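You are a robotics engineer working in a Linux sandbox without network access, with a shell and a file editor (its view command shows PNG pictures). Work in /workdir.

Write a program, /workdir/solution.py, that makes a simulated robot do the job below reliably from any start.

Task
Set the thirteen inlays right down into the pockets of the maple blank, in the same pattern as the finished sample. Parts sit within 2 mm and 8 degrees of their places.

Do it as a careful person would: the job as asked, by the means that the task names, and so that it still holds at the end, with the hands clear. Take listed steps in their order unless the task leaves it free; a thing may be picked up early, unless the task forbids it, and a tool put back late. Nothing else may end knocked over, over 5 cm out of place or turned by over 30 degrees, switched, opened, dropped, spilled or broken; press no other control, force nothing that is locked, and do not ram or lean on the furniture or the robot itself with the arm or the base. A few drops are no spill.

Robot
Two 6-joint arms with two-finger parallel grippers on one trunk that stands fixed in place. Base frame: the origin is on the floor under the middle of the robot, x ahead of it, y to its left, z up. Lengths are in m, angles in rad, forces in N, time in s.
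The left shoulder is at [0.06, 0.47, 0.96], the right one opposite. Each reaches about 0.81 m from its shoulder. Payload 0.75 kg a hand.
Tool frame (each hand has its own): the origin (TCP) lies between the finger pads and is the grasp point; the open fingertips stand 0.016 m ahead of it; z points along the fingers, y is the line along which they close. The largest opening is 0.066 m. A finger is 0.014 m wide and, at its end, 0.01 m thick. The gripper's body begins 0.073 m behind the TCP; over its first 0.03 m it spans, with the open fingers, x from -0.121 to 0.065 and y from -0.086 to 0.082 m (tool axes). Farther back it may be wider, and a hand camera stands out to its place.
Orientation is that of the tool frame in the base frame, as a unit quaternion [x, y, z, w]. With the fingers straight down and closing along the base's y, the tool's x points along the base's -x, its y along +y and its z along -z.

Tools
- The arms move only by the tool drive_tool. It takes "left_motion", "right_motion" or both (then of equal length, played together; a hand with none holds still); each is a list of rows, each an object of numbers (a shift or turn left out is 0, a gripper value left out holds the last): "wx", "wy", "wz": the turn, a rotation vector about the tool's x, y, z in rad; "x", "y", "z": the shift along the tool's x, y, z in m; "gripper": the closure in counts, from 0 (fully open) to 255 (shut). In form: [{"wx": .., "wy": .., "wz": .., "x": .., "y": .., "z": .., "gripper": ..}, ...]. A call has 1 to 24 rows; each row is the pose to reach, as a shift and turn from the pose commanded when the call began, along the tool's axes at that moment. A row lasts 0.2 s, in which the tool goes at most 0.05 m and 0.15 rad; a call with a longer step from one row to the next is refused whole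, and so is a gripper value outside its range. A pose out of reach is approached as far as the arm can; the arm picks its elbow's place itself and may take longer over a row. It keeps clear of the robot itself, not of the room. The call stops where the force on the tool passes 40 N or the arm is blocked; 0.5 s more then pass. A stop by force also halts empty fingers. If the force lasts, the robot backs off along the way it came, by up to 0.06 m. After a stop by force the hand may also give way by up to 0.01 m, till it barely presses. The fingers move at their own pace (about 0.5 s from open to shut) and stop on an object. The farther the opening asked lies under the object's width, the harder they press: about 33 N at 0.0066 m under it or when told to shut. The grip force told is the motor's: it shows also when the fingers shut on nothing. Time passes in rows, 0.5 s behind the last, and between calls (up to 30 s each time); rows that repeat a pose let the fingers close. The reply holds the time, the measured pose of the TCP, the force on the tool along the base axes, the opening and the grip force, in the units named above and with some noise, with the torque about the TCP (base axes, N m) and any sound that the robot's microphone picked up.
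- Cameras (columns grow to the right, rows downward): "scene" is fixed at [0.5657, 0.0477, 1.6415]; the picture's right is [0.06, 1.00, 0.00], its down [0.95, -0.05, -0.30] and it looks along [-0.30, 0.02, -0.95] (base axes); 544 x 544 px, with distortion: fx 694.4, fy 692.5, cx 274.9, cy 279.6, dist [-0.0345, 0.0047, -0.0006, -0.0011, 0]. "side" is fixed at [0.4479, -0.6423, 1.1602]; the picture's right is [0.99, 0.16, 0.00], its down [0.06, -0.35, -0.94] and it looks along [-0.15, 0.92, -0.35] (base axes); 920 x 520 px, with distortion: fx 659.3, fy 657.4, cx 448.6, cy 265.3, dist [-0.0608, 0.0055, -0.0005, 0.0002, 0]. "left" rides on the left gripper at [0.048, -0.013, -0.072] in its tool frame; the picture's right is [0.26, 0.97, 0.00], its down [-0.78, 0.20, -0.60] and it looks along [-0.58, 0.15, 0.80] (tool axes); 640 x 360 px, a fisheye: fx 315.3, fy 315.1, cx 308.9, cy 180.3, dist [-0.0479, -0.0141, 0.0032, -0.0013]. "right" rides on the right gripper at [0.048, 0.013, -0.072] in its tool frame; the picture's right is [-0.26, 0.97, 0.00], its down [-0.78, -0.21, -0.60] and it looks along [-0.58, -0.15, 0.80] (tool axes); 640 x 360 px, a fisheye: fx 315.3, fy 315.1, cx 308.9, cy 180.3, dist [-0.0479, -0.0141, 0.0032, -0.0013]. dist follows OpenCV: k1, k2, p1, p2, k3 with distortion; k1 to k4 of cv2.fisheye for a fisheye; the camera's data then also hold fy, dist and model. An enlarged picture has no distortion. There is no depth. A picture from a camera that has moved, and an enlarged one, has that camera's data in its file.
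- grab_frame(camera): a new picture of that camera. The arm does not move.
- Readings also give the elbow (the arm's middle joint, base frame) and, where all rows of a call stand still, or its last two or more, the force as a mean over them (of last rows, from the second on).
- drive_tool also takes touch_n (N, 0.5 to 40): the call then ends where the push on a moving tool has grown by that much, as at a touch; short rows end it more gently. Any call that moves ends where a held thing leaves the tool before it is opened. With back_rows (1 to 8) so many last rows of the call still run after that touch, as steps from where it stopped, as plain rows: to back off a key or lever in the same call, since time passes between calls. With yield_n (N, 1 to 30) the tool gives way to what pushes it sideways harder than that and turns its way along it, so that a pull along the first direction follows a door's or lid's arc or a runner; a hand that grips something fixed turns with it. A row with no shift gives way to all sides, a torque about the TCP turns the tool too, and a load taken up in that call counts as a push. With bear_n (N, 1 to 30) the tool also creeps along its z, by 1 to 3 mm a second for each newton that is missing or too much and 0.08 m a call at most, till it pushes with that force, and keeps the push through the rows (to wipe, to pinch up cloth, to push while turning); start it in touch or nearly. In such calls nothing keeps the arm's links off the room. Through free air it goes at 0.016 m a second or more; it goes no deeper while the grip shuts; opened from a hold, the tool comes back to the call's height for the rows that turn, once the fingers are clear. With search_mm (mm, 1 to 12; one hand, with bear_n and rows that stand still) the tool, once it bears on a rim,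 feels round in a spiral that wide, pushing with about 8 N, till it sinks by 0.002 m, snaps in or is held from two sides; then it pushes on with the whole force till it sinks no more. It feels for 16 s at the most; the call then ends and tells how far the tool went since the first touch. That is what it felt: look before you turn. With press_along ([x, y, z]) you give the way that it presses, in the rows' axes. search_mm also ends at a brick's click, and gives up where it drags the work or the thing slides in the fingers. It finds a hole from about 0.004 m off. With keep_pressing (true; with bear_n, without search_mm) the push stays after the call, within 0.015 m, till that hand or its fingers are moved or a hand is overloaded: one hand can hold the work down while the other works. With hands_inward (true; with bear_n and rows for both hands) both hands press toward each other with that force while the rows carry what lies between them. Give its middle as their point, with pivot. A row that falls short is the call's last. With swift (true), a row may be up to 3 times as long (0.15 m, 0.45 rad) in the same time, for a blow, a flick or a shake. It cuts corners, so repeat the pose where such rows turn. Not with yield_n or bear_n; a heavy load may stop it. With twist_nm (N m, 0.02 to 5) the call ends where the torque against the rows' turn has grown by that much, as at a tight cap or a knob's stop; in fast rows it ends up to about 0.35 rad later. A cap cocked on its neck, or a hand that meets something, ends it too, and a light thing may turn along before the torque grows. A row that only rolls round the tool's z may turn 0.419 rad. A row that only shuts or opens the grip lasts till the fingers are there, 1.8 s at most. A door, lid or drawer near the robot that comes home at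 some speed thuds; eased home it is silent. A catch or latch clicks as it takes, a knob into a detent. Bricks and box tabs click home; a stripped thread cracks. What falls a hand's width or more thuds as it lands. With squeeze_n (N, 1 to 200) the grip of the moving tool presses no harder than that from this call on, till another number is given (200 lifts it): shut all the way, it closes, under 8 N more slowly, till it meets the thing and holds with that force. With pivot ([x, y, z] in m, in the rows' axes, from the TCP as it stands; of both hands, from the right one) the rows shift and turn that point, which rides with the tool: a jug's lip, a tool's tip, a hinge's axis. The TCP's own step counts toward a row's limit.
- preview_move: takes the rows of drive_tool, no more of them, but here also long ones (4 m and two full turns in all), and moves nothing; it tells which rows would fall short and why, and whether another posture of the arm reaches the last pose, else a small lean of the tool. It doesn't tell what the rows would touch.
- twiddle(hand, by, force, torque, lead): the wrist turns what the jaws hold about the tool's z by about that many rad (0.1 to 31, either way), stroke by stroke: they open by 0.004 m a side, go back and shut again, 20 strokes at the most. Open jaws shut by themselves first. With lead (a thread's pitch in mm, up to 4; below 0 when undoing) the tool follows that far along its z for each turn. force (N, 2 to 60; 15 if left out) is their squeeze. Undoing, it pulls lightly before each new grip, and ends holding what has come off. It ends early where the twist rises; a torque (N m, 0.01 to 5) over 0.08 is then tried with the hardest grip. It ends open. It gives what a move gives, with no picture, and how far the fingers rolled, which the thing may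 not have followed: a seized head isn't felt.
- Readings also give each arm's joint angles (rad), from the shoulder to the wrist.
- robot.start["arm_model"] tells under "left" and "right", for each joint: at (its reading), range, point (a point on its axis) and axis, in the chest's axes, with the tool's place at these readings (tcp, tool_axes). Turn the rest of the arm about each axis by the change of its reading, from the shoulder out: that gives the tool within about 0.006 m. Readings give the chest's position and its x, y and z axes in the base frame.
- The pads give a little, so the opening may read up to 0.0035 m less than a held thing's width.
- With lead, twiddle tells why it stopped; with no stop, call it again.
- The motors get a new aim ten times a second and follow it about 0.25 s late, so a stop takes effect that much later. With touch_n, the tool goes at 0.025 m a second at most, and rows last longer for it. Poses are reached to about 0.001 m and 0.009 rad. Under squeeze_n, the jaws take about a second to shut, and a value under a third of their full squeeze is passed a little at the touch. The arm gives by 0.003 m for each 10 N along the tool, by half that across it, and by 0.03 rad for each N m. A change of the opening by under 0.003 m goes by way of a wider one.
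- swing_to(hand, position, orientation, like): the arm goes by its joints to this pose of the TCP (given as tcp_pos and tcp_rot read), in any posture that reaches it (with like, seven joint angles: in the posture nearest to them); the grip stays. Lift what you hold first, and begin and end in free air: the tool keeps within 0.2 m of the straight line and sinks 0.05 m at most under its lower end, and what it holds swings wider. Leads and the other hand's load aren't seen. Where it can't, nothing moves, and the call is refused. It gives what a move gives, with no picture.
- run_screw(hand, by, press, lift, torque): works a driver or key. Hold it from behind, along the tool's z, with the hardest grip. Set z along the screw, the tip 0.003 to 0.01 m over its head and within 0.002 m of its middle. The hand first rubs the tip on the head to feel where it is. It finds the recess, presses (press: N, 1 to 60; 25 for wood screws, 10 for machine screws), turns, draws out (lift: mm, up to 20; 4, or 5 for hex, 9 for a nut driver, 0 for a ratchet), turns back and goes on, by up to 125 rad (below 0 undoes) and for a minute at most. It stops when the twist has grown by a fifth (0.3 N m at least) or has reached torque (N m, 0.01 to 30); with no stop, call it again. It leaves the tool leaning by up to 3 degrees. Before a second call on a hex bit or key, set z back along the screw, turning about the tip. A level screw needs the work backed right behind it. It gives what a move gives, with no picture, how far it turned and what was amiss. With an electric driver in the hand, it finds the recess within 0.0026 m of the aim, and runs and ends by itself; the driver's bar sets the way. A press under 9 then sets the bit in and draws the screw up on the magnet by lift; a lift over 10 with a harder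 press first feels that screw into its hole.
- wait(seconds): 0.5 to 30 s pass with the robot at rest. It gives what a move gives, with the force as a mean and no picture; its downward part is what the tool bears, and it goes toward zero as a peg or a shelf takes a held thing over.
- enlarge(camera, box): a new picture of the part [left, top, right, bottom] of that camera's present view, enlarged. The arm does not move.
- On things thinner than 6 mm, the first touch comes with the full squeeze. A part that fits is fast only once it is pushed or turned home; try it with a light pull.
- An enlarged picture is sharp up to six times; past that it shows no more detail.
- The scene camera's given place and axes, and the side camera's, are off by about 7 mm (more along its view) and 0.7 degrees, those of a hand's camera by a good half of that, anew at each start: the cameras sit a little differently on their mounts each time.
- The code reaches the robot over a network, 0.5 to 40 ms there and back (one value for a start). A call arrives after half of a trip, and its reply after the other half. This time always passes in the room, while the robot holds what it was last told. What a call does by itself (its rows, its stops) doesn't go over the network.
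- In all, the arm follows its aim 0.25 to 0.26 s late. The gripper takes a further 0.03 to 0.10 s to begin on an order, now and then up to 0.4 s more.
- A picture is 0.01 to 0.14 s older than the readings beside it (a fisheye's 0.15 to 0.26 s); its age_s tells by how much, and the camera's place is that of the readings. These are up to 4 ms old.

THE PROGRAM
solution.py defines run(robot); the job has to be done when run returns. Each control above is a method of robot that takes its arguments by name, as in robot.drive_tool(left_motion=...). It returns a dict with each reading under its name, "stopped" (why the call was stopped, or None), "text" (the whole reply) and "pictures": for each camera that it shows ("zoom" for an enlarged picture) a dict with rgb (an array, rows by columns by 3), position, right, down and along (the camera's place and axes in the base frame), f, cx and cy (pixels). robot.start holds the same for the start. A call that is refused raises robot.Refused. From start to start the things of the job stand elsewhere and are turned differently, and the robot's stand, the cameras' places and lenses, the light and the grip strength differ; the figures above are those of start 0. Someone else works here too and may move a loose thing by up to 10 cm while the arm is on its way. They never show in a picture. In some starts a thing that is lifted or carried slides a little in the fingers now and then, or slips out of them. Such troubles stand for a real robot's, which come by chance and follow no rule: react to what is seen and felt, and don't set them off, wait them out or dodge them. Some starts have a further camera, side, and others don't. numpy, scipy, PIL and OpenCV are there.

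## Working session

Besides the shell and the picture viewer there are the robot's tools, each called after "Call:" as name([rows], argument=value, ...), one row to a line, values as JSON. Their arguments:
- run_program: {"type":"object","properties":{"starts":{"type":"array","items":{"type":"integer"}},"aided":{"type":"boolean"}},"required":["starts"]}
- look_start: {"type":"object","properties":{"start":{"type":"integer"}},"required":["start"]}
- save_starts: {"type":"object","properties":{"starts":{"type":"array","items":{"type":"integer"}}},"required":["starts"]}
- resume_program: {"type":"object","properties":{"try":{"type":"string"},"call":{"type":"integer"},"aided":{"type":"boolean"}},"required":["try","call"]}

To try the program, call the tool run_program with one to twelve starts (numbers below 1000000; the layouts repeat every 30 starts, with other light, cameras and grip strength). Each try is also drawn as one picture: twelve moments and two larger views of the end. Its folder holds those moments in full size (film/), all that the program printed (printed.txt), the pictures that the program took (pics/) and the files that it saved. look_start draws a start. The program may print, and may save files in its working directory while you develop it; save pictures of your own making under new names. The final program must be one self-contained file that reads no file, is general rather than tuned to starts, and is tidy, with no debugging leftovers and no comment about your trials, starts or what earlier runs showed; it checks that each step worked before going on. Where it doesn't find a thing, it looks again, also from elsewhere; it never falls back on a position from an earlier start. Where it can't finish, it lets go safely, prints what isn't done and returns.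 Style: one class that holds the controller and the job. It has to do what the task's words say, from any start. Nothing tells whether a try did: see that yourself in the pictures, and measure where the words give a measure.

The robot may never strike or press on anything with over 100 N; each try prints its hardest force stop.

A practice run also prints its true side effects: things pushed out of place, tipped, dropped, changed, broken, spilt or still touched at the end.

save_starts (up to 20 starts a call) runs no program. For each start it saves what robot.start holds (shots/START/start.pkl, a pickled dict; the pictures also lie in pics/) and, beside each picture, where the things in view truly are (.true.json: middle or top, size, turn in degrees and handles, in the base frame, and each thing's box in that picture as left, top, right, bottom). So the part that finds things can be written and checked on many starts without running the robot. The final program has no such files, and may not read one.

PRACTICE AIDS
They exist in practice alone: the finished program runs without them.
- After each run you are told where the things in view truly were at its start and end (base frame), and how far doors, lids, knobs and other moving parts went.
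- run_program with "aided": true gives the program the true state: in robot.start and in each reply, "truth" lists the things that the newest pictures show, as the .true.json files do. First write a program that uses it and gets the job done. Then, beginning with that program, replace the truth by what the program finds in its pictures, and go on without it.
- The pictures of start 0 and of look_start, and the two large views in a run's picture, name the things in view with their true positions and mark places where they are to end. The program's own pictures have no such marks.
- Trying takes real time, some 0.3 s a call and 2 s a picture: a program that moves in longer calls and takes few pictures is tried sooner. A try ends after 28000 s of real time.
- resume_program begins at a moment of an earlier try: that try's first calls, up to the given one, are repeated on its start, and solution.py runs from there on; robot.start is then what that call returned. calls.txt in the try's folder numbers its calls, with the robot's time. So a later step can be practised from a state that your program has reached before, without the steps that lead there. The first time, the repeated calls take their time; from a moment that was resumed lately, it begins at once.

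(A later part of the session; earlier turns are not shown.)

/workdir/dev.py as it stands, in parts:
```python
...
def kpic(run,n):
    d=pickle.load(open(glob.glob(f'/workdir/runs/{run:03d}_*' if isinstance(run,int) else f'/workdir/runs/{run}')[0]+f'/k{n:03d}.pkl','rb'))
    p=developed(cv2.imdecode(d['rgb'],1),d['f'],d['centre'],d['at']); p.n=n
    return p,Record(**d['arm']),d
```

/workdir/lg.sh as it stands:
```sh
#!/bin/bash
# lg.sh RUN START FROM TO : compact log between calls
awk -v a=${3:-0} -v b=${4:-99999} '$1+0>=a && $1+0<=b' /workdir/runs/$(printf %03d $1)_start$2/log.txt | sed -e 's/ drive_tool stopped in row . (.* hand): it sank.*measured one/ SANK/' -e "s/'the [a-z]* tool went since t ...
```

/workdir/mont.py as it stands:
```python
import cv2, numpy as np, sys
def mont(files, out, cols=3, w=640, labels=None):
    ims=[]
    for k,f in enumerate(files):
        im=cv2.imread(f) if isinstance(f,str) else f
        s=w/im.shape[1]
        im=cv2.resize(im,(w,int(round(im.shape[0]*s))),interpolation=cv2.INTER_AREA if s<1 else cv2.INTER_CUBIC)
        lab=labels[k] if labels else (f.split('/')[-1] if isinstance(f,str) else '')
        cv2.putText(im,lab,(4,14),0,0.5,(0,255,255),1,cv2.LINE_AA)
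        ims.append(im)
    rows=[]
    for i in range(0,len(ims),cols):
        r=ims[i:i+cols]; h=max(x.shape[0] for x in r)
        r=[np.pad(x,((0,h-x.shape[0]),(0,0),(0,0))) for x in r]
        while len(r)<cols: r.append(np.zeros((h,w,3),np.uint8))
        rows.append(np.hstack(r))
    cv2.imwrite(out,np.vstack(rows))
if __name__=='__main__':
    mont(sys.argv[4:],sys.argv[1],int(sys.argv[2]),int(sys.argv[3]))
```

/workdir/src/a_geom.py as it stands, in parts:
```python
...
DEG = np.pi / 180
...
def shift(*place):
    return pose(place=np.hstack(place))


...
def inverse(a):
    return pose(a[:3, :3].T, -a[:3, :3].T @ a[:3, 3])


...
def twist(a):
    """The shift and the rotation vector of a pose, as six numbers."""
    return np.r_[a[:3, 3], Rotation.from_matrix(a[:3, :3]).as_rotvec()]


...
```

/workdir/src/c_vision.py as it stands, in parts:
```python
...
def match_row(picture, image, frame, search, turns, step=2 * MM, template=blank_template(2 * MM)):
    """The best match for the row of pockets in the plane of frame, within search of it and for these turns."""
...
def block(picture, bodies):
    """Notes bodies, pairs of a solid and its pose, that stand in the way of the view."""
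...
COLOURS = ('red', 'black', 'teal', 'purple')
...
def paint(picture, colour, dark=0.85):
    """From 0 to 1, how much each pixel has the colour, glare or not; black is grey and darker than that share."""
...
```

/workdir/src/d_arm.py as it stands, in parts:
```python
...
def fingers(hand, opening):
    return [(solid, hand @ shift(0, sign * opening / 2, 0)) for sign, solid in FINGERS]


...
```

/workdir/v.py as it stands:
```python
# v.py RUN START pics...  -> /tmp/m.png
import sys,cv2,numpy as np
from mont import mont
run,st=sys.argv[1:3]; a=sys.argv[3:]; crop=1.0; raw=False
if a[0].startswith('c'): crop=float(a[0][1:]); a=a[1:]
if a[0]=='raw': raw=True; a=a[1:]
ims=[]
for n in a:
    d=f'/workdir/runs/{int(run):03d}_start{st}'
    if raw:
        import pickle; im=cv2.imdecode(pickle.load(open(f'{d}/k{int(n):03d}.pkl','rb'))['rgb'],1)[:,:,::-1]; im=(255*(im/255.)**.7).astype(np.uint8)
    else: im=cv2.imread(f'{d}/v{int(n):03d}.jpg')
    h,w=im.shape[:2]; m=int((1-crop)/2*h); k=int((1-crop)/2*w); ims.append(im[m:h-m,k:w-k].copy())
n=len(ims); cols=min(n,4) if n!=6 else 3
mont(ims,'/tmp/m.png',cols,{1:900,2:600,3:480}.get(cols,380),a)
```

Call:
run_program(starts=[204,207,195,200,190,194,188,184,187,198,180,202])

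```text
start 204: the program ran to its end; ended at 1239 s after 592 calls; force stops 0; side effects: none; picture: runs/022_start204/film.png
truly, at the start (base frame, m): red arrow inlay middle [0.553, 0.016, 0.747], turned -73.0 degrees; black dot inlay middle [0.472, -0.002, 0.753], turned 86.0 degrees; teal bar inlay middle [0.516, -0.133, 0.753], turned 3.0 degrees; purple diamond inlay middle [0.459, -0.168, 0.753], turned 55.0 degrees; black bar inlay middle [0.424, 0.077, 0.746], turned -104.0 degrees; red dot inlay middle [0.503, -0.008, 0.753], turned 89.0 degrees; teal lozenge inlay middle [0.472, -0.054, 0.753], turned -82.0 degrees; red dot inlay middle [0.53, -0.169, 0.753], turned 160.0 degrees; black bar inlay middle [0.409, -0.247, 0.746], turned 0.0 degrees; purple diamond inlay middle [0.439, 0.037, 0.748], turned 99.0 degrees; teal bar inlay middle [0.517, -0.081, 0.753], turned -10.0 degrees; black dot inlay middle [0.471, -0.106, 0.753], turned 87.0 degrees; red arrow inlay middle [0.491, 0.098, 0.753], turned -162.0 degrees; felt-topped inlay board middle [0.495, -0.055, 0.743], turned -90.0 degrees; green cue tip middle [0.462, 0.219, 0.761], turned -90.0 degrees; pocketed maple blank middle [0.603, -0.065, 0.764], turned -90.0 degrees
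truly, at the end (base frame, m): red arrow inlay middle [0.605, -0.204, 0.789], turned -89.0 degrees; black dot inlay middle [0.603, 0.049, 0.789], turned 36.0 degrees; teal bar inlay middle [0.605, -0.16, 0.789], turned -89.0 degrees; purple diamond inlay middle [0.604, -0.136, 0.789], turned 91.0 degrees; black bar inlay middle [0.604, -0.018, 0.789], turned 90.0 degrees; red dot inlay middle [0.604, -0.035, 0.789], turned 67.0 degrees; teal lozenge inlay middle [0.604, -0.064, 0.789], turned -89.0 degrees; red dot inlay middle [0.604, -0.093, 0.789], turned -129.0 degrees; black bar inlay middle [0.604, -0.111, 0.789], turned -90.0 degrees; purple diamond inlay middle [0.604, 0.007, 0.789], turned -90.0 degrees; teal bar inlay middle [0.604, 0.032, 0.789], turned 91.0 degrees; black dot inlay middle [0.605, -0.178, 0.789], turned 16.0 degrees; red arrow inlay middle [0.603, 0.075, 0.789], turned 90.0 degrees; brown cue tip middle [0.462, 0.381, 0.761], turned -90.0 degrees; black cue tip middle [0.462, 0.327, 0.761], turned -90.0 degrees; blue cue tip middle [0.462, 0.273, 0.761], turned -90.0 degrees
M244 the right arm stopped: stopped in row 5 (right hand): the held thing left the tool; the commanded pose is now the measured one
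M458 the fingers did not close on the red arrow as they should
M485 the right arm stopped: stopped in row 3 (right hand): the held thing left the tool; the commanded pose is now the measured one
All thirteen inlays are set.

start 207: the program ran to its end; ended at 931 s after 449 calls; force stops 0; side effects: none; picture: runs/022_start207/film.png
truly, at the start (base frame, m): red arrow inlay middle [0.483, -0.035, 0.753], turned -100.0 degrees; black dot inlay middle [0.438, -0.061, 0.753], turned 87.0 degrees; teal bar inlay middle [0.48, -0.224, 0.753], turned -36.0 degrees; purple diamond inlay middle [0.38, -0.245, 0.746], turned 152.0 degrees; black bar inlay middle [0.392, 0.034, 0.746], turned 31.0 degrees; red dot inlay middle [0.484, -0.087, 0.753], turned 92.0 degrees; teal lozenge inlay middle [0.381, -0.091, 0.746], turned 30.0 degrees; red dot inlay middle [0.493, -0.271, 0.753], turned -92.0 degrees; black bar inlay middle [0.464, -0.32, 0.746], turned -69.0 degrees; purple diamond inlay middle [0.389, -0.024, 0.746], turned 133.0 degrees; teal bar inlay middle [0.485, -0.157, 0.753], turned -140.0 degrees; black dot inlay middle [0.411, -0.182, 0.746], turned -89.0 degrees; red arrow inlay middle [0.477, 0.083, 0.747], turned 179.0 degrees; green cue tip middle [0.412, 0.169, 0.761], turned -90.0 degrees; white ferrule middle [0.46, 0.169, 0.759], turned -90.0 degrees; blue cue tip middle [0.412, 0.223, 0.761], turned -90.0 degrees
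truly, at the end (base frame, m): red arrow inlay middle [0.554, -0.255, 0.789], turned -90.0 degrees; black dot inlay middle [0.554, -0.002, 0.789], turned 150.0 degrees; teal bar inlay middle [0.554, -0.212, 0.789], turned -90.0 degrees; purple diamond inlay middle [0.554, -0.186, 0.789], turned 90.0 degrees; black bar inlay middle [0.554, -0.069, 0.789], turned -90.0 degrees; red dot inlay middle [0.554, -0.086, 0.789], turned -147.0 degrees; teal lozenge inlay middle [0.554, -0.115, 0.789], turned -90.0 degrees; red dot inlay middle [0.554, -0.144, 0.789], turned 130.0 degrees; black bar inlay middle [0.554, -0.161, 0.789], turned -90.0 degrees; purple diamond inlay middle [0.554, -0.044, 0.789], turned 90.0 degrees; teal bar inlay middle [0.553, -0.019, 0.789], turned -90.0 degrees; black dot inlay middle [0.554, -0.229, 0.789], turned 13.0 degrees; red arrow inlay middle [0.553, 0.025, 0.789], turned 90.0 degrees; brown cue tip middle [0.412, 0.331, 0.761], turned -90.0 degrees; black cue tip middle [0.412, 0.277, 0.761], turned -90.0 degrees; brass thumb nut middle [0.433, 0.495, 0.747], turned -90.0 degrees
M392 the left arm stopped: stopped in row 10 (left hand): the held thing left the tool; the commanded pose is now the measured one
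All thirteen inlays are set.

start 195: the program ran to its end; ended at 1114 s after 520 calls; force stops 0; side effects: none; picture: runs/022_start195/film.png
truly, at the start (base frame, m): red arrow inlay middle [0.405, 0.124, 0.753], turned -100.0 degrees; black dot inlay middle [0.334, 0.111, 0.746], turned -90.0 degrees; teal bar inlay middle [0.439, -0.055, 0.744], turned -19.0 degrees; purple diamond inlay middle [0.331, -0.054, 0.748], turned -80.0 degrees; black bar inlay middle [0.329, 0.197, 0.75], turned 97.0 degrees; red dot inlay middle [0.405, 0.072, 0.753], turned 92.0 degrees; teal lozenge inlay middle [0.352, 0.064, 0.753], turned -11.0 degrees; red dot inlay middle [0.451, -0.087, 0.746], turned -93.0 degrees; black bar inlay middle [0.36, -0.119, 0.753], turned 56.0 degrees; purple diamond inlay middle [0.327, 0.158, 0.748], turned -96.0 degrees; teal bar inlay middle [0.406, 0.02, 0.753], turned -9.0 degrees; black dot inlay middle [0.361, -0.007, 0.753], turned 88.0 degrees; red arrow inlay middle [0.404, 0.176, 0.753], turned -85.0 degrees; felt-topped inlay board middle [0.384, 0.046, 0.743], turned -89.0 degrees; orange tip clamp middle [0.46, 0.319, 0.773], turned -90.0 degrees; green cue tip middle [0.362, 0.319, 0.761], turned -90.0 degrees
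truly, at the end (base frame, m): red arrow inlay middle [0.503, -0.105, 0.789], turned -90.0 degrees; black dot inlay middle [0.503, 0.148, 0.789], turned -75.0 degrees; teal bar inlay middle [0.503, -0.062, 0.789], turned -90.0 degrees; purple diamond inlay middle [0.503, -0.036, 0.789], turned 90.0 degrees; black bar inlay middle [0.503, 0.081, 0.789], turned -90.0 degrees; red dot inlay middle [0.503, 0.064, 0.789], turned -95.0 degrees; teal lozenge inlay middle [0.503, 0.035, 0.789], turned -90.0 degrees; red dot inlay middle [0.503, 0.006, 0.789], turned -19.0 degrees; black bar inlay middle [0.503, -0.011, 0.789], turned 90.0 degrees; purple diamond inlay middle [0.503, 0.106, 0.789], turned -90.0 degrees; teal bar inlay middle [0.503, 0.131, 0.789], turned 90.0 degrees; black dot inlay middle [0.503, -0.079, 0.789], turned 17.0 degrees; red arrow inlay middle [0.503, 0.175, 0.789], turned 90.0 degrees; blue cue tip middle [0.362, 0.373, 0.761], turned -90.0 degrees; black cue tip middle [0.362, 0.427, 0.761], turned -90.0 degrees; green cue tip middle [0.362, 0.319, 0.761], turned -90.0 degrees
All thirteen inlays are set.

start 200: the program ran to its end; ended at 894 s after 424 calls; force stops 0; side effects: none; picture: runs/022_start200/film.png
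truly, at the start (base frame, m): red arrow inlay middle [0.433, 0.081, 0.753], turned 59.0 degrees; black dot inlay middle [0.378, 0.037, 0.753], turned 86.0 degrees; teal bar inlay middle [0.423, -0.093, 0.753], turned 3.0 degrees; purple diamond inlay middle [0.347, -0.104, 0.748], turned -99.0 degrees; black bar inlay middle [0.378, 0.141, 0.753], turned -6.0 degrees; red dot inlay middle [0.456, 0.041, 0.746], turned 89.0 degrees; teal lozenge inlay middle [0.323, -0.005, 0.746], turned -130.0 degrees; red dot inlay middle [0.4, -0.176, 0.753], turned -46.0 degrees; black bar inlay middle [0.363, -0.149, 0.753], turned -114.0 degrees; purple diamond inlay middle [0.321, 0.045, 0.746], turned 163.0 degrees; teal bar inlay middle [0.423, -0.041, 0.753], turned -10.0 degrees; black dot inlay middle [0.378, -0.067, 0.753], turned 87.0 degrees; red arrow inlay middle [0.376, 0.189, 0.746], turned 46.0 degrees; green cue tip middle [0.362, 0.269, 0.761], turned -90.0 degrees; white ferrule middle [0.41, 0.269, 0.759], turned -90.0 degrees; orange tip clamp middle [0.46, 0.269, 0.773], turned -90.0 degrees
truly, at the end (base frame, m): red arrow inlay middle [0.503, -0.155, 0.789], turned -90.0 degrees; black dot inlay middle [0.503, 0.099, 0.789], turned -140.0 degrees; teal bar inlay middle [0.503, -0.111, 0.789], turned -90.0 degrees; purple diamond inlay middle [0.503, -0.087, 0.789], turned -90.0 degrees; black bar inlay middle [0.503, 0.031, 0.789], turned 90.0 degrees; red dot inlay middle [0.503, 0.014, 0.789], turned -124.0 degrees; teal lozenge inlay middle [0.503, -0.015, 0.789], turned -90.0 degrees; red dot inlay middle [0.503, -0.044, 0.789], turned -140.0 degrees; black bar inlay middle [0.503, -0.062, 0.789], turned -90.0 degrees; purple diamond inlay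 middle [0.503, 0.056, 0.789], turned 90.0 degrees; teal bar inlay middle [0.503, 0.081, 0.789], turned 90.0 degrees; black dot inlay middle [0.503, -0.129, 0.789], turned -56.0 degrees; red arrow inlay middle [0.503, 0.125, 0.789], turned 90.0 degrees; black cue tip middle [0.362, 0.377, 0.761], turned -90.0 degrees; brown cue tip middle [0.362, 0.431, 0.761], turned -90.0 degrees; blue cue tip middle [0.362, 0.323, 0.761], turned -90.0 degrees
All thirteen inlays are set.

start 190: the program ran to its end; ended at 1522 s after 772 calls; force stops 0; side effects: none; picture: runs/022_start190/film.png
truly, at the start (base frame, m): red arrow inlay middle [0.508, 0.102, 0.753], turned -101.0 degrees; black dot inlay middle [0.457, 0.09, 0.753], turned -103.0 degrees; teal bar inlay middle [0.507, -0.054, 0.753], turned 3.0 degrees; purple diamond inlay middle [0.462, -0.079, 0.753], turned 100.0 degrees; black bar inlay middle [0.49, 0.223, 0.746], turned -77.0 degrees; red dot inlay middle [0.508, 0.05, 0.753], turned 91.0 degrees; teal lozenge inlay middle [0.436, 0.028, 0.751], turned -54.0 degrees; red dot inlay middle [0.518, -0.126, 0.753], turned 85.0 degrees; black bar inlay middle [0.434, -0.133, 0.75], turned 91.0 degrees; purple diamond inlay middle [0.464, 0.129, 0.753], turned 96.0 degrees; teal bar inlay middle [0.508, -0.002, 0.753], turned -10.0 degrees; black dot inlay middle [0.462, -0.027, 0.753], turned 87.0 degrees; red arrow inlay middle [0.509, 0.154, 0.753], turned -86.0 degrees; green cue tip middle [0.462, 0.319, 0.761], turned -90.0 degrees; white ferrule middle [0.51, 0.319, 0.759], turned -90.0 degrees; blue cue tip middle [0.462, 0.373, 0.761], turned -90.0 degrees
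truly, at the end (base frame, m): red arrow inlay middle [0.508, 0.103, 0.753], turned -101.0 degrees; black dot inlay middle [0.602, 0.148, 0.789], turned -33.0 degrees; teal bar inlay middle [0.601, -0.062, 0.789], turned -90.0 degrees; purple diamond inlay middle [0.601, -0.037, 0.789], turned 90.0 degrees; black bar inlay middle [0.602, 0.131, 0.789], turned -90.0 degrees; red dot inlay middle [0.508, 0.051, 0.753], turned 91.0 degrees; teal lozenge inlay middle [0.436, 0.028, 0.751], turned -54.0 degrees; red dot inlay middle [0.518, -0.126, 0.753], turned 85.0 degrees; black bar inlay middle [0.602, 0.081, 0.789], turned 90.0 degrees; purple diamond inlay middle [0.464, 0.129, 0.753], turned 96.0 degrees; teal bar inlay middle [0.508, -0.001, 0.753], turned -10.0 degrees; black dot inlay middle [0.601, -0.079, 0.789], turned 73.0 degrees; red arrow inlay middle [0.601, -0.105, 0.789], turned -90.0 degrees; black cue tip middle [0.462, 0.427, 0.761], turned -90.0 degrees; blue cue tip middle [0.462, 0.373, 0.761], turned -90.0 degrees; brown cue tip middle [0.462, 0.481, 0.761], turned -90.0 degrees
M142 the black dot does not sit in its pocket
M243 the black bar is not where it was seen
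M286 the black bar is not under the hand
M356 the black bar is not where it was seen
M369 the black bar is not where it was seen
M409 the black diamond is not where it was seen
M423 the black bar is not where it was seen
M440 the black bar is not under the hand
M563 the black bar is not where it was seen
M606 the black bar is not under the hand
M677 the black bar is not where it was seen
M692 the black dot is not where it was seen
Not set: black bar (pocket 5 from the right), black dot (pocket 6 from the right), black lozenge (pocket 7 from the right), black dot (pocket 8 from the right), black diamond (pocket 10 from the right), black arrow (pocket 13 from the right)

start 194: the program ran to its end; ended at 967 s after 473 calls; force stops 0; side effects: none; picture: runs/022_start194/film.png
truly, at the start (base frame, m): red arrow inlay middle [0.524, 0.126, 0.753], turned -100.0 degrees; black dot inlay middle [0.479, 0.1, 0.753], turned 87.0 degrees; teal bar inlay middle [0.559, -0.049, 0.744], turned 172.0 degrees; purple diamond inlay middle [0.481, -0.056, 0.753], turned 101.0 degrees; black bar inlay middle [0.429, 0.22, 0.746], turned 27.0 degrees; red dot inlay middle [0.524, 0.074, 0.753], turned 92.0 degrees; teal lozenge inlay middle [0.423, 0.114, 0.746], turned -155.0 degrees; red dot inlay middle [0.485, -0.163, 0.746], turned 77.0 degrees; black bar inlay middle [0.422, -0.155, 0.746], turned -35.0 degrees; purple diamond inlay middle [0.442, 0.168, 0.748], turned -100.0 degrees; teal bar inlay middle [0.525, 0.022, 0.753], turned -9.0 degrees; black dot inlay middle [0.48, -0.004, 0.753], turned 88.0 degrees; red arrow inlay middle [0.499, 0.215, 0.753], turned -42.0 degrees; green cue tip middle [0.462, 0.319, 0.761], turned -90.0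 degrees; white ferrule middle [0.51, 0.319, 0.759], turned -90.0 degrees; orange tip clamp middle [0.56, 0.319, 0.773], turned -90.0 degrees
truly, at the end (base frame, m): red arrow inlay middle [0.603, -0.104, 0.789], turned -90.0 degrees; black dot inlay middle [0.602, 0.149, 0.789], turned -32.0 degrees; teal bar inlay middle [0.603, -0.061, 0.789], turned 90.0 degrees; purple diamond inlay middle [0.604, -0.036, 0.789], turned 90.0 degrees; black bar inlay middle [0.603, 0.082, 0.789], turned -90.0 degrees; red dot inlay middle [0.603, 0.065, 0.789], turned 114.0 degrees; teal lozenge inlay middle [0.603, 0.035, 0.789], turned -90.0 degrees; red dot inlay middle [0.603, 0.006, 0.789], turned 14.0 degrees; black bar inlay middle [0.603, -0.011, 0.789], turned -90.0 degrees; purple diamond inlay middle [0.603, 0.107, 0.789], turned -90.0 degrees; teal bar inlay middle [0.602, 0.132, 0.789], turned 91.0 degrees; black dot inlay middle [0.603, -0.078, 0.789], turned 77.0 degrees; red arrow inlay middle [0.602, 0.175, 0.789], turned 90.0 degrees; blue cue tip middle [0.462, 0.373, 0.761], turned -90.0 degrees; black cue tip middle [0.462, 0.427, 0.761], turned -90.0 degrees; green cue tip middle [0.462, 0.319, 0.761], turned -90.0 degrees
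All thirteen inlays are set.

start 188: the program ran to its end; ended at 1241 s after 604 calls; force stops 0; side effects: none; picture: runs/022_start188/film.png
truly, at the start (base frame, m): red arrow inlay middle [0.545, 0.031, 0.753], turned 10.0 degrees; black dot inlay middle [0.491, -0.04, 0.753], turned 87.0 degrees; teal bar inlay middle [0.539, -0.169, 0.753], turned 4.0 degrees; purple diamond inlay middle [0.489, -0.18, 0.753], turned 23.0 degrees; black bar inlay middle [0.416, 0.034, 0.746], turned 38.0 degrees; red dot inlay middle [0.536, -0.065, 0.753], turned 92.0 degrees; teal lozenge inlay middle [0.431, -0.032, 0.746], turned -82.0 degrees; red dot inlay middle [0.54, -0.221, 0.753], turned 83.0 degrees; black bar inlay middle [0.438, -0.241, 0.746], turned -76.0 degrees; purple diamond inlay middle [0.476, 0.13, 0.746], turned 100.0 degrees; teal bar inlay middle [0.538, -0.117, 0.753], turned -9.0 degrees; black dot inlay middle [0.493, -0.144, 0.753], turned 88.0 degrees; red arrow inlay middle [0.529, 0.105, 0.747], turned 139.0 degrees; felt-topped inlay board middle [0.515, -0.091, 0.743], turned -89.0 degrees; green cue tip middle [0.462, 0.219, 0.761], turned -90.0 degrees; pocketed maple blank middle [0.603, -0.065, 0.764], turned -90.0 degrees
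truly, at the end (base frame, m): red arrow inlay middle [0.602, -0.205, 0.789], turned -91.0 degrees; black dot inlay middle [0.605, 0.048, 0.789], turned 46.0 degrees; teal bar inlay middle [0.602, -0.162, 0.789], turned -91.0 degrees; purple diamond inlay middle [0.603, -0.137, 0.789], turned 89.0 degrees; black bar inlay middle [0.604, -0.019, 0.789], turned -91.0 degrees; red dot inlay middle [0.604, -0.036, 0.789], turned 163.0 degrees; teal lozenge inlay middle [0.604, -0.066, 0.789], turned -91.0 degrees; red dot inlay middle [0.603, -0.094, 0.789], turned 70.0 degrees; black bar inlay middle [0.603, -0.112, 0.789], turned 90.0 degrees; purple diamond inlay middle [0.605, 0.006, 0.789], turned 89.0 degrees; teal bar inlay middle [0.604, 0.031, 0.789], turned 89.0 degrees; black dot inlay middle [0.602, -0.179, 0.789], turned 33.0 degrees; red arrow inlay middle [0.605, 0.074, 0.789], turned 89.0 degrees; brown cue tip middle [0.462, 0.381, 0.761], turned -90.0 degrees; black cue tip middle [0.462, 0.327, 0.761], turned -90.0 degrees; blue cue tip middle [0.462, 0.273, 0.761], turned -90.0 degrees
M311 the teal bar does not sit in its pocket
All thirteen inlays are set.

start 184: the program ran to its end; ended at 812 s after 398 calls; force stops 0; side effects: none; picture: runs/022_start184/film.png
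truly, at the start (base frame, m): red arrow inlay middle [0.434, 0.118, 0.753], turned -48.0 degrees; black dot inlay middle [0.388, 0.097, 0.753], turned 104.0 degrees; teal bar inlay middle [0.423, -0.043, 0.753], turned 3.0 degrees; purple diamond inlay middle [0.378, -0.069, 0.753], turned 100.0 degrees; black bar inlay middle [0.385, 0.206, 0.753], turned -79.0 degrees; red dot inlay middle [0.554, 0.03, 0.746], turned 145.0 degrees; teal lozenge inlay middle [0.35, 0.034, 0.75], turned -38.0 degrees; red dot inlay middle [0.427, -0.117, 0.753], turned 11.0 degrees; black bar inlay middle [0.331, -0.071, 0.746], turned 105.0 degrees; purple diamond inlay middle [0.378, 0.139, 0.753], turned 96.0 degrees; teal bar inlay middle [0.423, 0.009, 0.753], turned -10.0 degrees; black dot inlay middle [0.365, -0.028, 0.753], turned 70.0 degrees; red arrow inlay middle [0.46, 0.203, 0.747], turned 87.0 degrees; orange tip clamp middle [0.46, 0.319, 0.773], turned -90.0 degrees; felt-topped inlay board middle [0.401, 0.035, 0.743], turned -90.0 degrees; green cue tip middle [0.362, 0.319, 0.761], turned -90.0 degrees
truly, at the end (base frame, m): red arrow inlay middle [0.503, -0.105, 0.789], turned -90.0 degrees; black dot inlay middle [0.503, 0.148, 0.789], turned 30.0 degrees; teal bar inlay middle [0.503, -0.061, 0.789], turned -90.0 degrees; purple diamond inlay middle [0.503, -0.036, 0.789], turned 90.0 degrees; black bar inlay middle [0.503, 0.081, 0.789], turned -90.0 degrees; red dot inlay middle [0.503, 0.064, 0.789], turned 70.0 degrees; teal lozenge inlay middle [0.503, 0.035, 0.789], turned 89.0 degrees; red dot inlay middle [0.503, 0.006, 0.789], turned 4.0 degrees; black bar inlay middle [0.503, -0.011, 0.789], turned -89.0 degrees; purple diamond inlay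 middle [0.503, 0.106, 0.789], turned 89.0 degrees; teal bar inlay middle [0.503, 0.131, 0.789], turned 90.0 degrees; black dot inlay middle [0.503, -0.079, 0.789], turned -7.0 degrees; red arrow inlay middle [0.503, 0.174, 0.789], turned 90.0 degrees; blue cue tip middle [0.362, 0.373, 0.761], turned -90.0 degrees; black cue tip middle [0.362, 0.427, 0.761], turned -90.0 degrees; green cue tip middle [0.362, 0.319, 0.761], turned -90.0 degrees
All thirteen inlays are set.

start 187: the program ran to its end; ended at 1087 s after 518 calls; force stops 0; side effects: none; picture: runs/022_start187/film.png
truly, at the start (base frame, m): red arrow inlay middle [0.523, 0.063, 0.753], turned -101.0 degrees; black dot inlay middle [0.492, 0.046, 0.753], turned 133.0 degrees; teal bar inlay middle [0.527, -0.112, 0.753], turned -134.0 degrees; purple diamond inlay middle [0.478, -0.119, 0.753], turned 100.0 degrees; black bar inlay middle [0.425, 0.175, 0.746], turned -95.0 degrees; red dot inlay middle [0.523, 0.011, 0.753], turned 91.0 degrees; teal lozenge inlay middle [0.421, -0.008, 0.746], turned -57.0 degrees; red dot inlay middle [0.523, -0.145, 0.753], turned 82.0 degrees; black bar inlay middle [0.437, -0.214, 0.746], turned -160.0 degrees; purple diamond inlay middle [0.418, 0.069, 0.746], turned -48.0 degrees; teal bar inlay middle [0.523, -0.041, 0.753], turned -10.0 degrees; black dot inlay middle [0.445, -0.069, 0.746], turned -86.0 degrees; red arrow inlay middle [0.523, 0.115, 0.753], turned -86.0 degrees; felt-topped inlay board middle [0.501, -0.015, 0.743], turned -90.0 degrees; green cue tip middle [0.462, 0.269, 0.761], turned -90.0 degrees; blue cue tip middle [0.462, 0.323, 0.761], turned -90.0 degrees
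truly, at the end (base frame, m): red arrow inlay middle [0.606, -0.152, 0.789], turned -90.0 degrees; black dot inlay middle [0.606, 0.101, 0.789], turned 57.0 degrees; teal bar inlay middle [0.606, -0.109, 0.789], turned -91.0 degrees; purple diamond inlay middle [0.606, -0.084, 0.789], turned 90.0 degrees; black bar inlay middle [0.606, 0.034, 0.789], turned -90.0 degrees; red dot inlay middle [0.606, 0.017, 0.789], turned 43.0 degrees; teal lozenge inlay middle [0.606, -0.012, 0.789], turned -89.0 degrees; red dot inlay middle [0.606, -0.042, 0.789], turned 45.0 degrees; black bar inlay middle [0.606, -0.059, 0.789], turned 90.0 degrees; purple diamond inlay middle [0.606, 0.059, 0.789], turned -90.0 degrees; teal bar inlay middle [0.606, 0.084, 0.789], turned 90.0 degrees; black dot inlay middle [0.606, -0.126, 0.789], turned 166.0 degrees; red arrow inlay middle [0.606, 0.127, 0.789], turned 90.0 degrees; black cue tip middle [0.462, 0.377, 0.761], turned -90.0 degrees; brown cue tip middle [0.462, 0.431, 0.761], turned -90.0 degrees; blue cue tip middle [0.462, 0.323, 0.761], turned -90.0 degrees
M102 the fingers did not close on the black dot as they should
M149 the right arm stopped: stopped in row 1 (right hand): the held thing left the tool; the commanded pose is now the measured one
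All thirteen inlays are set.

start 198: the program ran to its end; ended at 890 s after 429 calls; force stops 0; side effects: none; picture: runs/022_start198/film.png
truly, at the start (base frame, m): red arrow inlay middle [0.395, -0.005, 0.753], turned -115.0 degrees; black dot inlay middle [0.336, -0.017, 0.753], turned 85.0 degrees; teal bar inlay middle [0.378, -0.148, 0.753], turned 2.0 degrees; purple diamond inlay middle [0.332, -0.173, 0.753], turned 99.0 degrees; black bar inlay middle [0.353, 0.093, 0.753], turned -143.0 degrees; red dot inlay middle [0.38, -0.044, 0.753], turned 90.0 degrees; teal lozenge inlay middle [0.335, -0.069, 0.753], turned -83.0 degrees; red dot inlay middle [0.392, -0.214, 0.753], turned 34.0 degrees; black bar inlay middle [0.285, -0.262, 0.746], turned -31.0 degrees; purple diamond inlay middle [0.283, 0.071, 0.746], turned -74.0 degrees; teal bar inlay middle [0.396, -0.087, 0.753], turned 46.0 degrees; black dot inlay middle [0.333, -0.121, 0.753], turned 86.0 degrees; red arrow inlay middle [0.391, 0.126, 0.747], turned -8.0 degrees; orange tip clamp middle [0.41, 0.219, 0.773], turned -90.0 degrees; white ferrule middle [0.36, 0.219, 0.759], turned -90.0 degrees; orange tip clamp middle [0.41, 0.273, 0.773], turned -90.0 degrees
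truly, at the end (base frame, m): red arrow inlay middle [0.453, -0.205, 0.789], turned -90.0 degrees; black dot inlay middle [0.453, 0.049, 0.789], turned 139.0 degrees; teal bar inlay middle [0.453, -0.161, 0.789], turned -90.0 degrees; purple diamond inlay middle [0.453, -0.136, 0.789], turned 90.0 degrees; black bar inlay middle [0.453, -0.019, 0.789], turned 89.0 degrees; red dot inlay middle [0.453, -0.036, 0.789], turned -139.0 degrees; teal lozenge inlay middle [0.453, -0.065, 0.789], turned -90.0 degrees; red dot inlay middle [0.453, -0.094, 0.789], turned 44.0 degrees; black bar inlay middle [0.453, -0.111, 0.789], turned 90.0 degrees; purple diamond inlay middle [0.453, 0.006, 0.789], turned -90.0 degrees; teal bar inlay middle [0.453, 0.031, 0.789], turned 90.0 degrees; black dot inlay middle [0.453, -0.179, 0.789], turned -130.0 degrees; red arrow inlay middle [0.453, 0.074, 0.789], turned 90.0 degrees; brown cue tip middle [0.312, 0.381, 0.761], turned -90.0 degrees; black cue tip middle [0.312, 0.327, 0.761], turned -90.0 degrees; white ferrule middle [0.36, 0.381, 0.759], turned -90.0 degrees
All thirteen inlays are set.

start 180: the program ran to its end; ended at 906 s after 447 calls; force stops 0; side effects: none; picture: runs/022_start180/film.png
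truly, at the start (base frame, m): red arrow inlay middle [0.491, 0.116, 0.753], turned -89.0 degrees; black dot inlay middle [0.428, 0.087, 0.753], turned 86.0 degrees; teal bar inlay middle [0.497, -0.044, 0.752], turned 111.0 degrees; purple diamond inlay middle [0.428, -0.069, 0.753], turned 100.0 degrees; black bar inlay middle [0.373, 0.195, 0.746], turned 6.0 degrees; red dot inlay middle [0.473, 0.061, 0.753], turned 91.0 degrees; teal lozenge inlay middle [0.366, 0.012, 0.746], turned -81.0 degrees; red dot inlay middle [0.473, -0.095, 0.753], turned 82.0 degrees; black bar inlay middle [0.378, -0.107, 0.746], turned 76.0 degrees; purple diamond inlay middle [0.391, 0.118, 0.746], turned -174.0 degrees; teal bar inlay middle [0.473, 0.009, 0.753], turned -10.0 degrees; black dot inlay middle [0.415, -0.027, 0.753], turned 159.0 degrees; red arrow inlay middle [0.505, 0.219, 0.747], turned 112.0 degrees; green cue tip middle [0.412, 0.319, 0.761], turned -90.0 degrees; blue cue tip middle [0.412, 0.373, 0.761], turned -90.0 degrees; white ferrule middle [0.46, 0.319, 0.759], turned -90.0 degrees
truly, at the end (base frame, m): red arrow inlay middle [0.553, -0.105, 0.789], turned -90.0 degrees; black dot inlay middle [0.553, 0.148, 0.789], turned 72.0 degrees; teal bar inlay middle [0.553, -0.062, 0.789], turned 90.0 degrees; purple diamond inlay middle [0.553, -0.037, 0.789], turned 90.0 degrees; black bar inlay middle [0.553, 0.081, 0.789], turned -91.0 degrees; red dot inlay middle [0.553, 0.064, 0.789], turned -5.0 degrees; teal lozenge inlay middle [0.553, 0.034, 0.789], turned -91.0 degrees; red dot inlay middle [0.553, 0.006, 0.789], turned 54.0 degrees; black bar inlay middle [0.553, -0.012, 0.789], turned 90.0 degrees; purple diamond inlay middle [0.553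, 0.106, 0.789], turned 90.0 degrees; teal bar inlay middle [0.553, 0.131, 0.789], turned 90.0 degrees; black dot inlay middle [0.553, -0.079, 0.789], turned -91.0 degrees; red arrow inlay middle [0.553, 0.174, 0.789], turned 90.0 degrees; blue cue tip middle [0.412, 0.373, 0.761], turned -90.0 degrees; black cue tip middle [0.412, 0.427, 0.761], turned -90.0 degrees; green cue tip middle [0.412, 0.319, 0.761], turned -90.0 degrees
M285 the teal bar is not under the hand
All thirteen inlays are set.

start 202: the program ran to its end; ended at 847 s after 401 calls; force stops 0; side effects: none; picture: runs/022_start202/film.png
truly, at the start (base frame, m): red arrow inlay middle [0.505, 0.113, 0.753], turned -103.0 degrees; black dot inlay middle [0.469, 0.125, 0.753], turned 116.0 degrees; teal bar inlay middle [0.5, -0.043, 0.753], turned 1.0 degrees; purple diamond inlay middle [0.447, -0.089, 0.753], turned 117.0 degrees; black bar inlay middle [0.409, 0.216, 0.746], turned 31.0 degrees; red dot inlay middle [0.503, 0.061, 0.753], turned 89.0 degrees; teal lozenge inlay middle [0.457, 0.036, 0.753], turned -84.0 degrees; red dot inlay middle [0.548, -0.139, 0.746], turned 9.0 degrees; black bar inlay middle [0.433, -0.152, 0.75], turned -31.0 degrees; purple diamond inlay middle [0.489, 0.159, 0.753], turned -24.0 degrees; teal bar inlay middle [0.516, -0.009, 0.753], turned -118.0 degrees; black dot inlay middle [0.456, -0.016, 0.753], turned 85.0 degrees; red arrow inlay middle [0.513, 0.206, 0.753], turned -139.0 degrees; green cue tip middle [0.462, 0.319, 0.761], turned -90.0 degrees; felt-topped inlay board middle [0.48, 0.035, 0.743], turned -92.0 degrees; white ferrule middle [0.51, 0.319, 0.759], turned -90.0 degrees
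truly, at the end (base frame, m): red arrow inlay middle [0.601, -0.105, 0.789], turned -91.0 degrees; black dot inlay middle [0.603, 0.148, 0.789], turned -4.0 degrees; teal bar inlay middle [0.601, -0.062, 0.789], turned -91.0 degrees; purple diamond inlay middle [0.601, -0.037, 0.789], turned 89.0 degrees; black bar inlay middle [0.602, 0.081, 0.789], turned -91.0 degrees; red dot inlay middle [0.602, 0.063, 0.789], turned 118.0 degrees; teal lozenge inlay middle [0.602, 0.035, 0.789], turned -90.0 degrees; red dot inlay middle [0.602, 0.005, 0.789], turned 91.0 degrees; black bar inlay middle [0.601, -0.012, 0.789], turned 89.0 degrees; purple diamond inlay middle [0.603, 0.106, 0.789], turned -90.0 degrees; teal bar inlay middle [0.603, 0.131, 0.789], turned -91.0 degrees; black dot inlay middle [0.601, -0.079, 0.789], turned 43.0 degrees; red arrow inlay middle [0.603, 0.174, 0.789], turned 90.0 degrees; black cue tip middle [0.462, 0.427, 0.761], turned -90.0 degrees; blue cue tip middle [0.462, 0.373, 0.761], turned -90.0 degrees; brown cue tip middle [0.462, 0.481, 0.761], turned -90.0 degrees
All thirteen inlays are set.
```

```bash
cd /workdir; ./lg.sh 22 190 0 75 | grep -v 'blank pic' | head -50; sed -n '/^def paint/,/^def /p;/^def match_row/,/^def [a-z_]*(/p;/^def colour_cast/,/^def /p;/^def contrast/,/^def /p' src/c_vision.py; grep -n "COLOURS\|HUES" src/c_vision.py | head
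```

```text
 3 3 assume blank [0.602 0.032 0. ]
 5 9 fingertips left True 0.89 [-0.2 -1.7 0.0 |-0.3 0.1 0.4]
 15 29 calibrated left cast [-0.0622 0.0198] [-0.363 0.0516 0.0178 2.1786 1.3592 -0.0959] blank [ 0.6004 0.0401 -0.0074]
 19 38 fingertips right True 0.93 [3.6 0.1 -1.3 |-0.3 0.1 0.1]
 29 58 calibrated right cast [ 0.0084 -0.0162] [ 0.0826 0.0048 -0.1823 -0.3772 2.2031 1.009 ] blank [ 0.5964 0.0342 -0.0089]
 37 62 overview pic 13 cast [ 0.0128 -0.0594]
 37 62 sample 13 ??bbbbbbbbbbb [ 0.6443 0.0208 -0.0089]
 39 69 sample 14 rbtpbbbbbbbbb [ 0.6807 0.0605 -0.0089]
 39 69 order [[], [0, 2], [], [2, 4], [], [4], [5], [6, 8], [], [8, 10], [], [10], [11]]
 39 69 found pic 13 purple diamond (456.9 -77.8 753.5) t0 y-172 s0.98
 39 69 found pic 13 red arrow (504.5 101.1 753.5) t0 y168 s0.99
 39 69 found pic 13 red arrow (505.5 152.6 753.5) t0 y-177 s0.99
 39 69 found pic 13 teal bar (502.6 -1.6 753.5) t0 y-101 s0.97
 39 69 found pic 13 teal bar (501.7 -53.0 753.5) t0 y92 s0.97
 39 69 found pic 13 black bar (487.8 220.9 746.5) t0 y13 s0.97
 39 69 found pic 13 purple diamond (460.6 127.6 753.5) t0 y-175 s0.93
 39 69 found pic 13 black bar (429.5 -130.8 750.0) t23 y-180 s0.82
 39 69 found pic 13 black dot (457.8 -26.5 753.5) t0 y179 s0.98
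 39 69 found pic 13 black dot (454.0 89.2 753.5) t0 y156 s0.96
 39 69 found pic 13 black bar (515.9 -237.9 746.5) t0 y-136 s0.76
 39 69 found pic 13 teal bar (423.8 33.0 747.0) t69 y-92 s0.74
 39 69 survey 12 lacking {('black', 'lozenge'), ('black', 'diamond'), ('black', 'arrow'), ('black', 'dot')}
 39 69 plan 0 red arrow (505.5 152.6 753.5) t0 y-177 s0.99 cost 2.4 left w14 slant 18>18 roll -0 rest (471.2 10.3 753.5) t0
 43 101 found pic 15 red arrow (502.6 154.7 753.6) t1 y-177 s0.84
 43 101 plan 0 red arrow (502.6 154.7 753.6) t1 y-177 s0.84 cost 2.4 left w14 slant 18>18 roll 1 rest (471.2 10.3 753.5) t0
 45 107 track pic 16 s0.87 c1.00 n95 [0.0 -0.1 0.0 |-0.0 0.1 0.0] z 753.6
 49 113 track pic 17 s0.88 c1.00 n93 [-0.5 1.2 -0.2 |0.0 0.1 -0.0] z 753.4
 50 114 fingers 0.0 -> 13.1 hand (501.8 155.6 755.2)
 53 118 held pic 18 True s0.91 c1.00 n77 first [-1.1 -0.1 -0.1 |0.1 0.1 -0.5] o13.1
 57 124 fingers 26.0 -> 26.3 hand (471.5 10.5 754.0)
 60 128 found pic 19 red arrow (472.5 7.8 753.5) t0 y-179 s0.97
 60 128 found pic 19 teal bar (502.2 -1.5 753.5) t0 y79 s0.97
 60 128 plan 0 red arrow (472.5 7.8 753.5) t0 y-179 s0.97 cost 1.1 right w14 slant 42>42 roll -0 seat
 65 141 track pic 20 s0.89 c1.00 n93 [-2.6 1.3 -0.0 |0.0 -0.1 0.4] z 753.5
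 68 145 track pic 21 s0.89 c1.00 n93 [-0.0 -0.5 -0.0 |0.0 -0.1 -0.0] z 753.5
 69 146 fingers 0.0 -> 12.8 hand (470.4 17.5 759.2)
 72 150 held pic 22 True s0.74 c0.64 n81 first [0.3 -0.1 0.1 |0.0 -0.3 0.7] o12.8
 72 150 off (-0.4 -0.1 16.2) tilt 0.8
 74 154 held pic 23 True s0.78 c1.00 n78 first [0.2 0.0 0.0 |-0.1 0.2 0.2] o12.8
 74 154 off (1.2 1.9 15.5) tilt 20.2
 75 159 ENTER arrow 0 right sl43 tilt13 wend0 down19 pull17 aim (-1.5 -0.0 0.0) F [-9. 1. 5.]
def contrast(picture, size):
    """How much brighter each pixel is than its surroundings, clipped."""
    light = picture.lab[..., 0]
    out = np.clip((cv2.GaussianBlur(light, (0, 0), size / 8) - cv2.GaussianBlur(light, (0, 0), size)) / 12, -1, 1)
    return out * picture.free


def match_row(picture, image, frame, search, turns, step=2 * MM, template=blank_template(2 * MM)):
def match_row(picture, image, frame, search, turns, step=2 * MM, template=blank_template(2 * MM)):
    """The best match for the row of pockets in the plane of frame, within search of it and for these turns."""
    half = (np.array(template.shape) - 1) / 2 * step + np.round(np.array(search) / step) * step
    image, matches = image.astype(np.float32), []
    for turned in (frame @ about('z', angle) for angle in turns):
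        scores = cv2.matchTemplate(plan_view(picture, image, turned, half, step), template, cv2.TM_CCORR)
        best = np.array(np.unravel_index(scores.argmax(), scores.shape)) - (np.array(scores.shape) - 1) / 2
        matches.append((scores.max() / np.abs(template).sum(), turned @ shift(best * step, 0)))
    return max(matches, key=lambda match: match[0])


def block(picture, bodies):
def colour_cast(pictures, blank, maple):
    """How a camera shifts the tones, by its pictures of the blank's top face, whose true tones are given."""
    tones = [maple]
    for picture in pictures:
        spots = pixels(picture, carry(blank, BARE_WOOD))
        shown = inside(picture, spots) & (sample(picture.free.astype(np.float32), spots) > 0.9)
        tones += list(sample(picture.tones, spots)[shown])
    return np.median(tones, 0) - maple


def paint(picture, colour, dark=0.85):
def paint(picture, colour, dark=0.85):
    """From 0 to 1, how much each pixel has the colour, glare or not; black is grey and darker than that share."""
    warm, cool = cv2.split(picture.tones - np.float32(picture.cast + GREY))
    if colour == 'black':
        breadth = 0.14 + 2.5 * np.clip(0.3 - picture.light, 0, 0.12)
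        margin = np.minimum(breadth - np.hypot(warm - 0.02, cool + 0.02), 0.5 * np.log(dark / picture.light))
    else:
        hue, breadth = HUES[colour]
        along, across = warm * np.cos(hue) + cool * np.sin(hue), cool * np.cos(hue) - warm * np.sin(hue)
        margin = np.minimum(along - 0.08, along * np.tan(breadth) - np.abs(across))
    return np.clip(0.5 + margin / 0.05, 0, 1).astype(np.float32)


def blobs(picture, colour, grain):
215:COLOURS = ('red', 'black', 'teal', 'purple')
216:HUES = {'red': (-4 * DEG, 19 * DEG), 'purple': (42 * DEG, 25 * DEG), 'teal': (180 * DEG, 30 * DEG)}  # middle, half width
240:        hue, breadth = HUES[colour]
```

```bash
cd /workdir; python3 v.py 22 190 13 14; sed -n '/^def blank_template/,/^def contrast/p;/^def plan_view/,/^def /p' src/c_vision.py | head -60; grep -h " sample " runs/02[012]*/log.txt | awk '{print $5,$6,$7,$8,$9}' | sort | uniq -c | sort -rn | awk '{print $2}' | sort | uniq -c
```

```text
def plan_view(picture, image, frame, half, step):
    """The image as it would look straight down on the plane z = 0 of frame; rows run along x, columns along y."""
    x, y = (np.arange(-h, h + step / 2, step) for h in half)
    seen = inverse(picture.at) @ frame
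    lens = np.array([[picture.f, 0, picture.centre[0]], [0, picture.f, picture.centre[1]], [0, 0, 1]])
    warp = lens @ seen[:3, [0, 1, 3]] @ np.array([[0, step, x[0]], [step, 0, y[0]], [0, 0, 1]])
    return cv2.warpPerspective(image, warp, (len(y), len(x)), flags=cv2.INTER_LINEAR | cv2.WARP_INVERSE_MAP)


def blank_template(step):
def blank_template(step):
    """Bright wood with dark pockets, as weights that sum to nothing."""
    fine = 0.25 * MM
    half = np.ceil(BLANK_TOP.max(0) / step) * step - 2 * step
    size = np.round((2 * half + step) / step).astype(int)
    image = np.ones(size * int(round(step / fine)), np.float32)
    for shape, at in POCKETS:
        outline = OUTLINES[shape] @ at[:2, :2].T + at[:2, 3]
        cv2.fillPoly(image, [np.round((outline + half + step / 2) / fine)[:, ::-1].astype(np.int32)], 0)
    image = cv2.resize(image, size[::-1].tolist(), interpolation=cv2.INTER_AREA)
    return image - image.mean()


def contrast(picture, size):
      1 ?????????????
      1 ?????????ptbr
      2 ????????bptbr
      2 ???????rbptbr
      2 ?????rtrbptbr
      1 ????brtrb?tbr
      1 ????brtrbptbr
      2 ???pbrtrbptbr
      1 ??bbbbbbbbbbb
      1 ??tpbrtrb?tbr
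      1 rbtp?????????
      2 rbtpb????????
      1 rbtpbbbbbbbbb
      2 rbtpbr???????
      1 rbtpbr?????b?
      1 rbtpbr??bptbr
      1 rbtpbr?rbptbr
      2 rbtpbrt??????
      4 rbtpbrtrb????
      1 rbtpbrtrbp???
      1 rbtpbrtrbpt??
      4 rbtpbrtrbptb?
     35 rbtpbrtrbptbr
```

View /tmp/m.png

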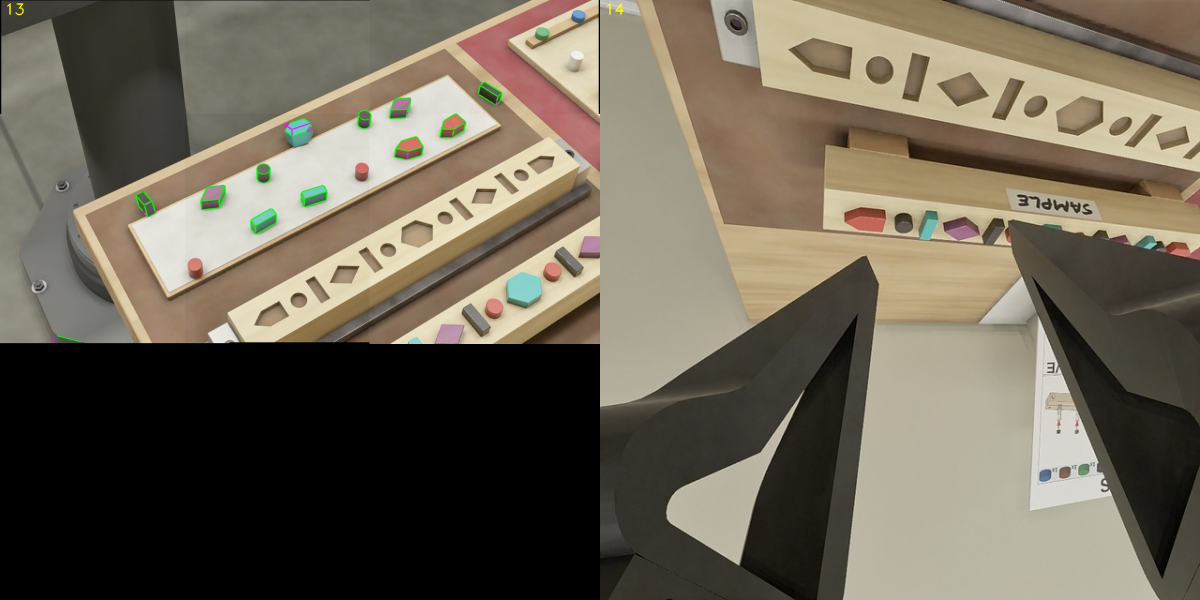

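```bash
cd /workdir; cat > t39.py <<'EOF'
from dev import *
import re
rows=[]
for d in sorted(glob.glob('runs/02[0-9]_*')):
    log=open(d+'/log.txt').read()
    cast=re.findall(r'overview pic (\d+) cast \[\s*(\S+)\s+(\S+?)\s*\]',log)[0]
    cc={s:np.array([float(a),float(b)]) for s,a,b in re.findall(r'calibrated (\w+) cast \[\s*(\S+)\s+(\S+?)\s*\]',log)}
    for n,read in re.findall(r' sample (\d+) (\S+)',log):
        p,arm,k=kpic(d[5:],int(n))
        if hasattr(arm,'side'):
            p.cast=cc[arm.side]; block(p,fingers(p.at@inverse(arm.mount),arm.opening))
        else: p.cast=np.array(cast[1:],float)
        out=[]
        for wb in (1,0):
            image=(1-2*np.max([paint(p,c,0.8)*(wb if c=='black' else 1) for c in COLOURS],0))*p.free
            sc,at=match_row(p,image,shift(0.11,0,0.02)@k['blank'],(0.065,0.12),np.arange(-25,26)*DEG)
            t=twist(inverse(k['blank'])@at); out.append('%.2f (%4.0f %4.0f %3.0f)'%(sc,t[0]*1e3,t[1]*1e3,t[5]/DEG))
        print(d[5:],n,getattr(arm,'side','scene')[0],read,*out)
EOF
python3 t39.py 2>&1 | sed 's/_start/ /'
```

```text
Traceback (most recent call last):
  File "/workdir/t39.py", line 6, in <module>
    cast=re.findall(r'overview pic (\d+) cast \[\s*(\S+)\s+(\S+?)\s*\]',log)[0]
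         ~~~~~~~~~~~~~~~~~~~~~~~~~~~~~~~~~~~~~~~~~~~~~~~~~~~~~~~~~~~~~~~~~~~^^^
IndexError: list index out of range
```

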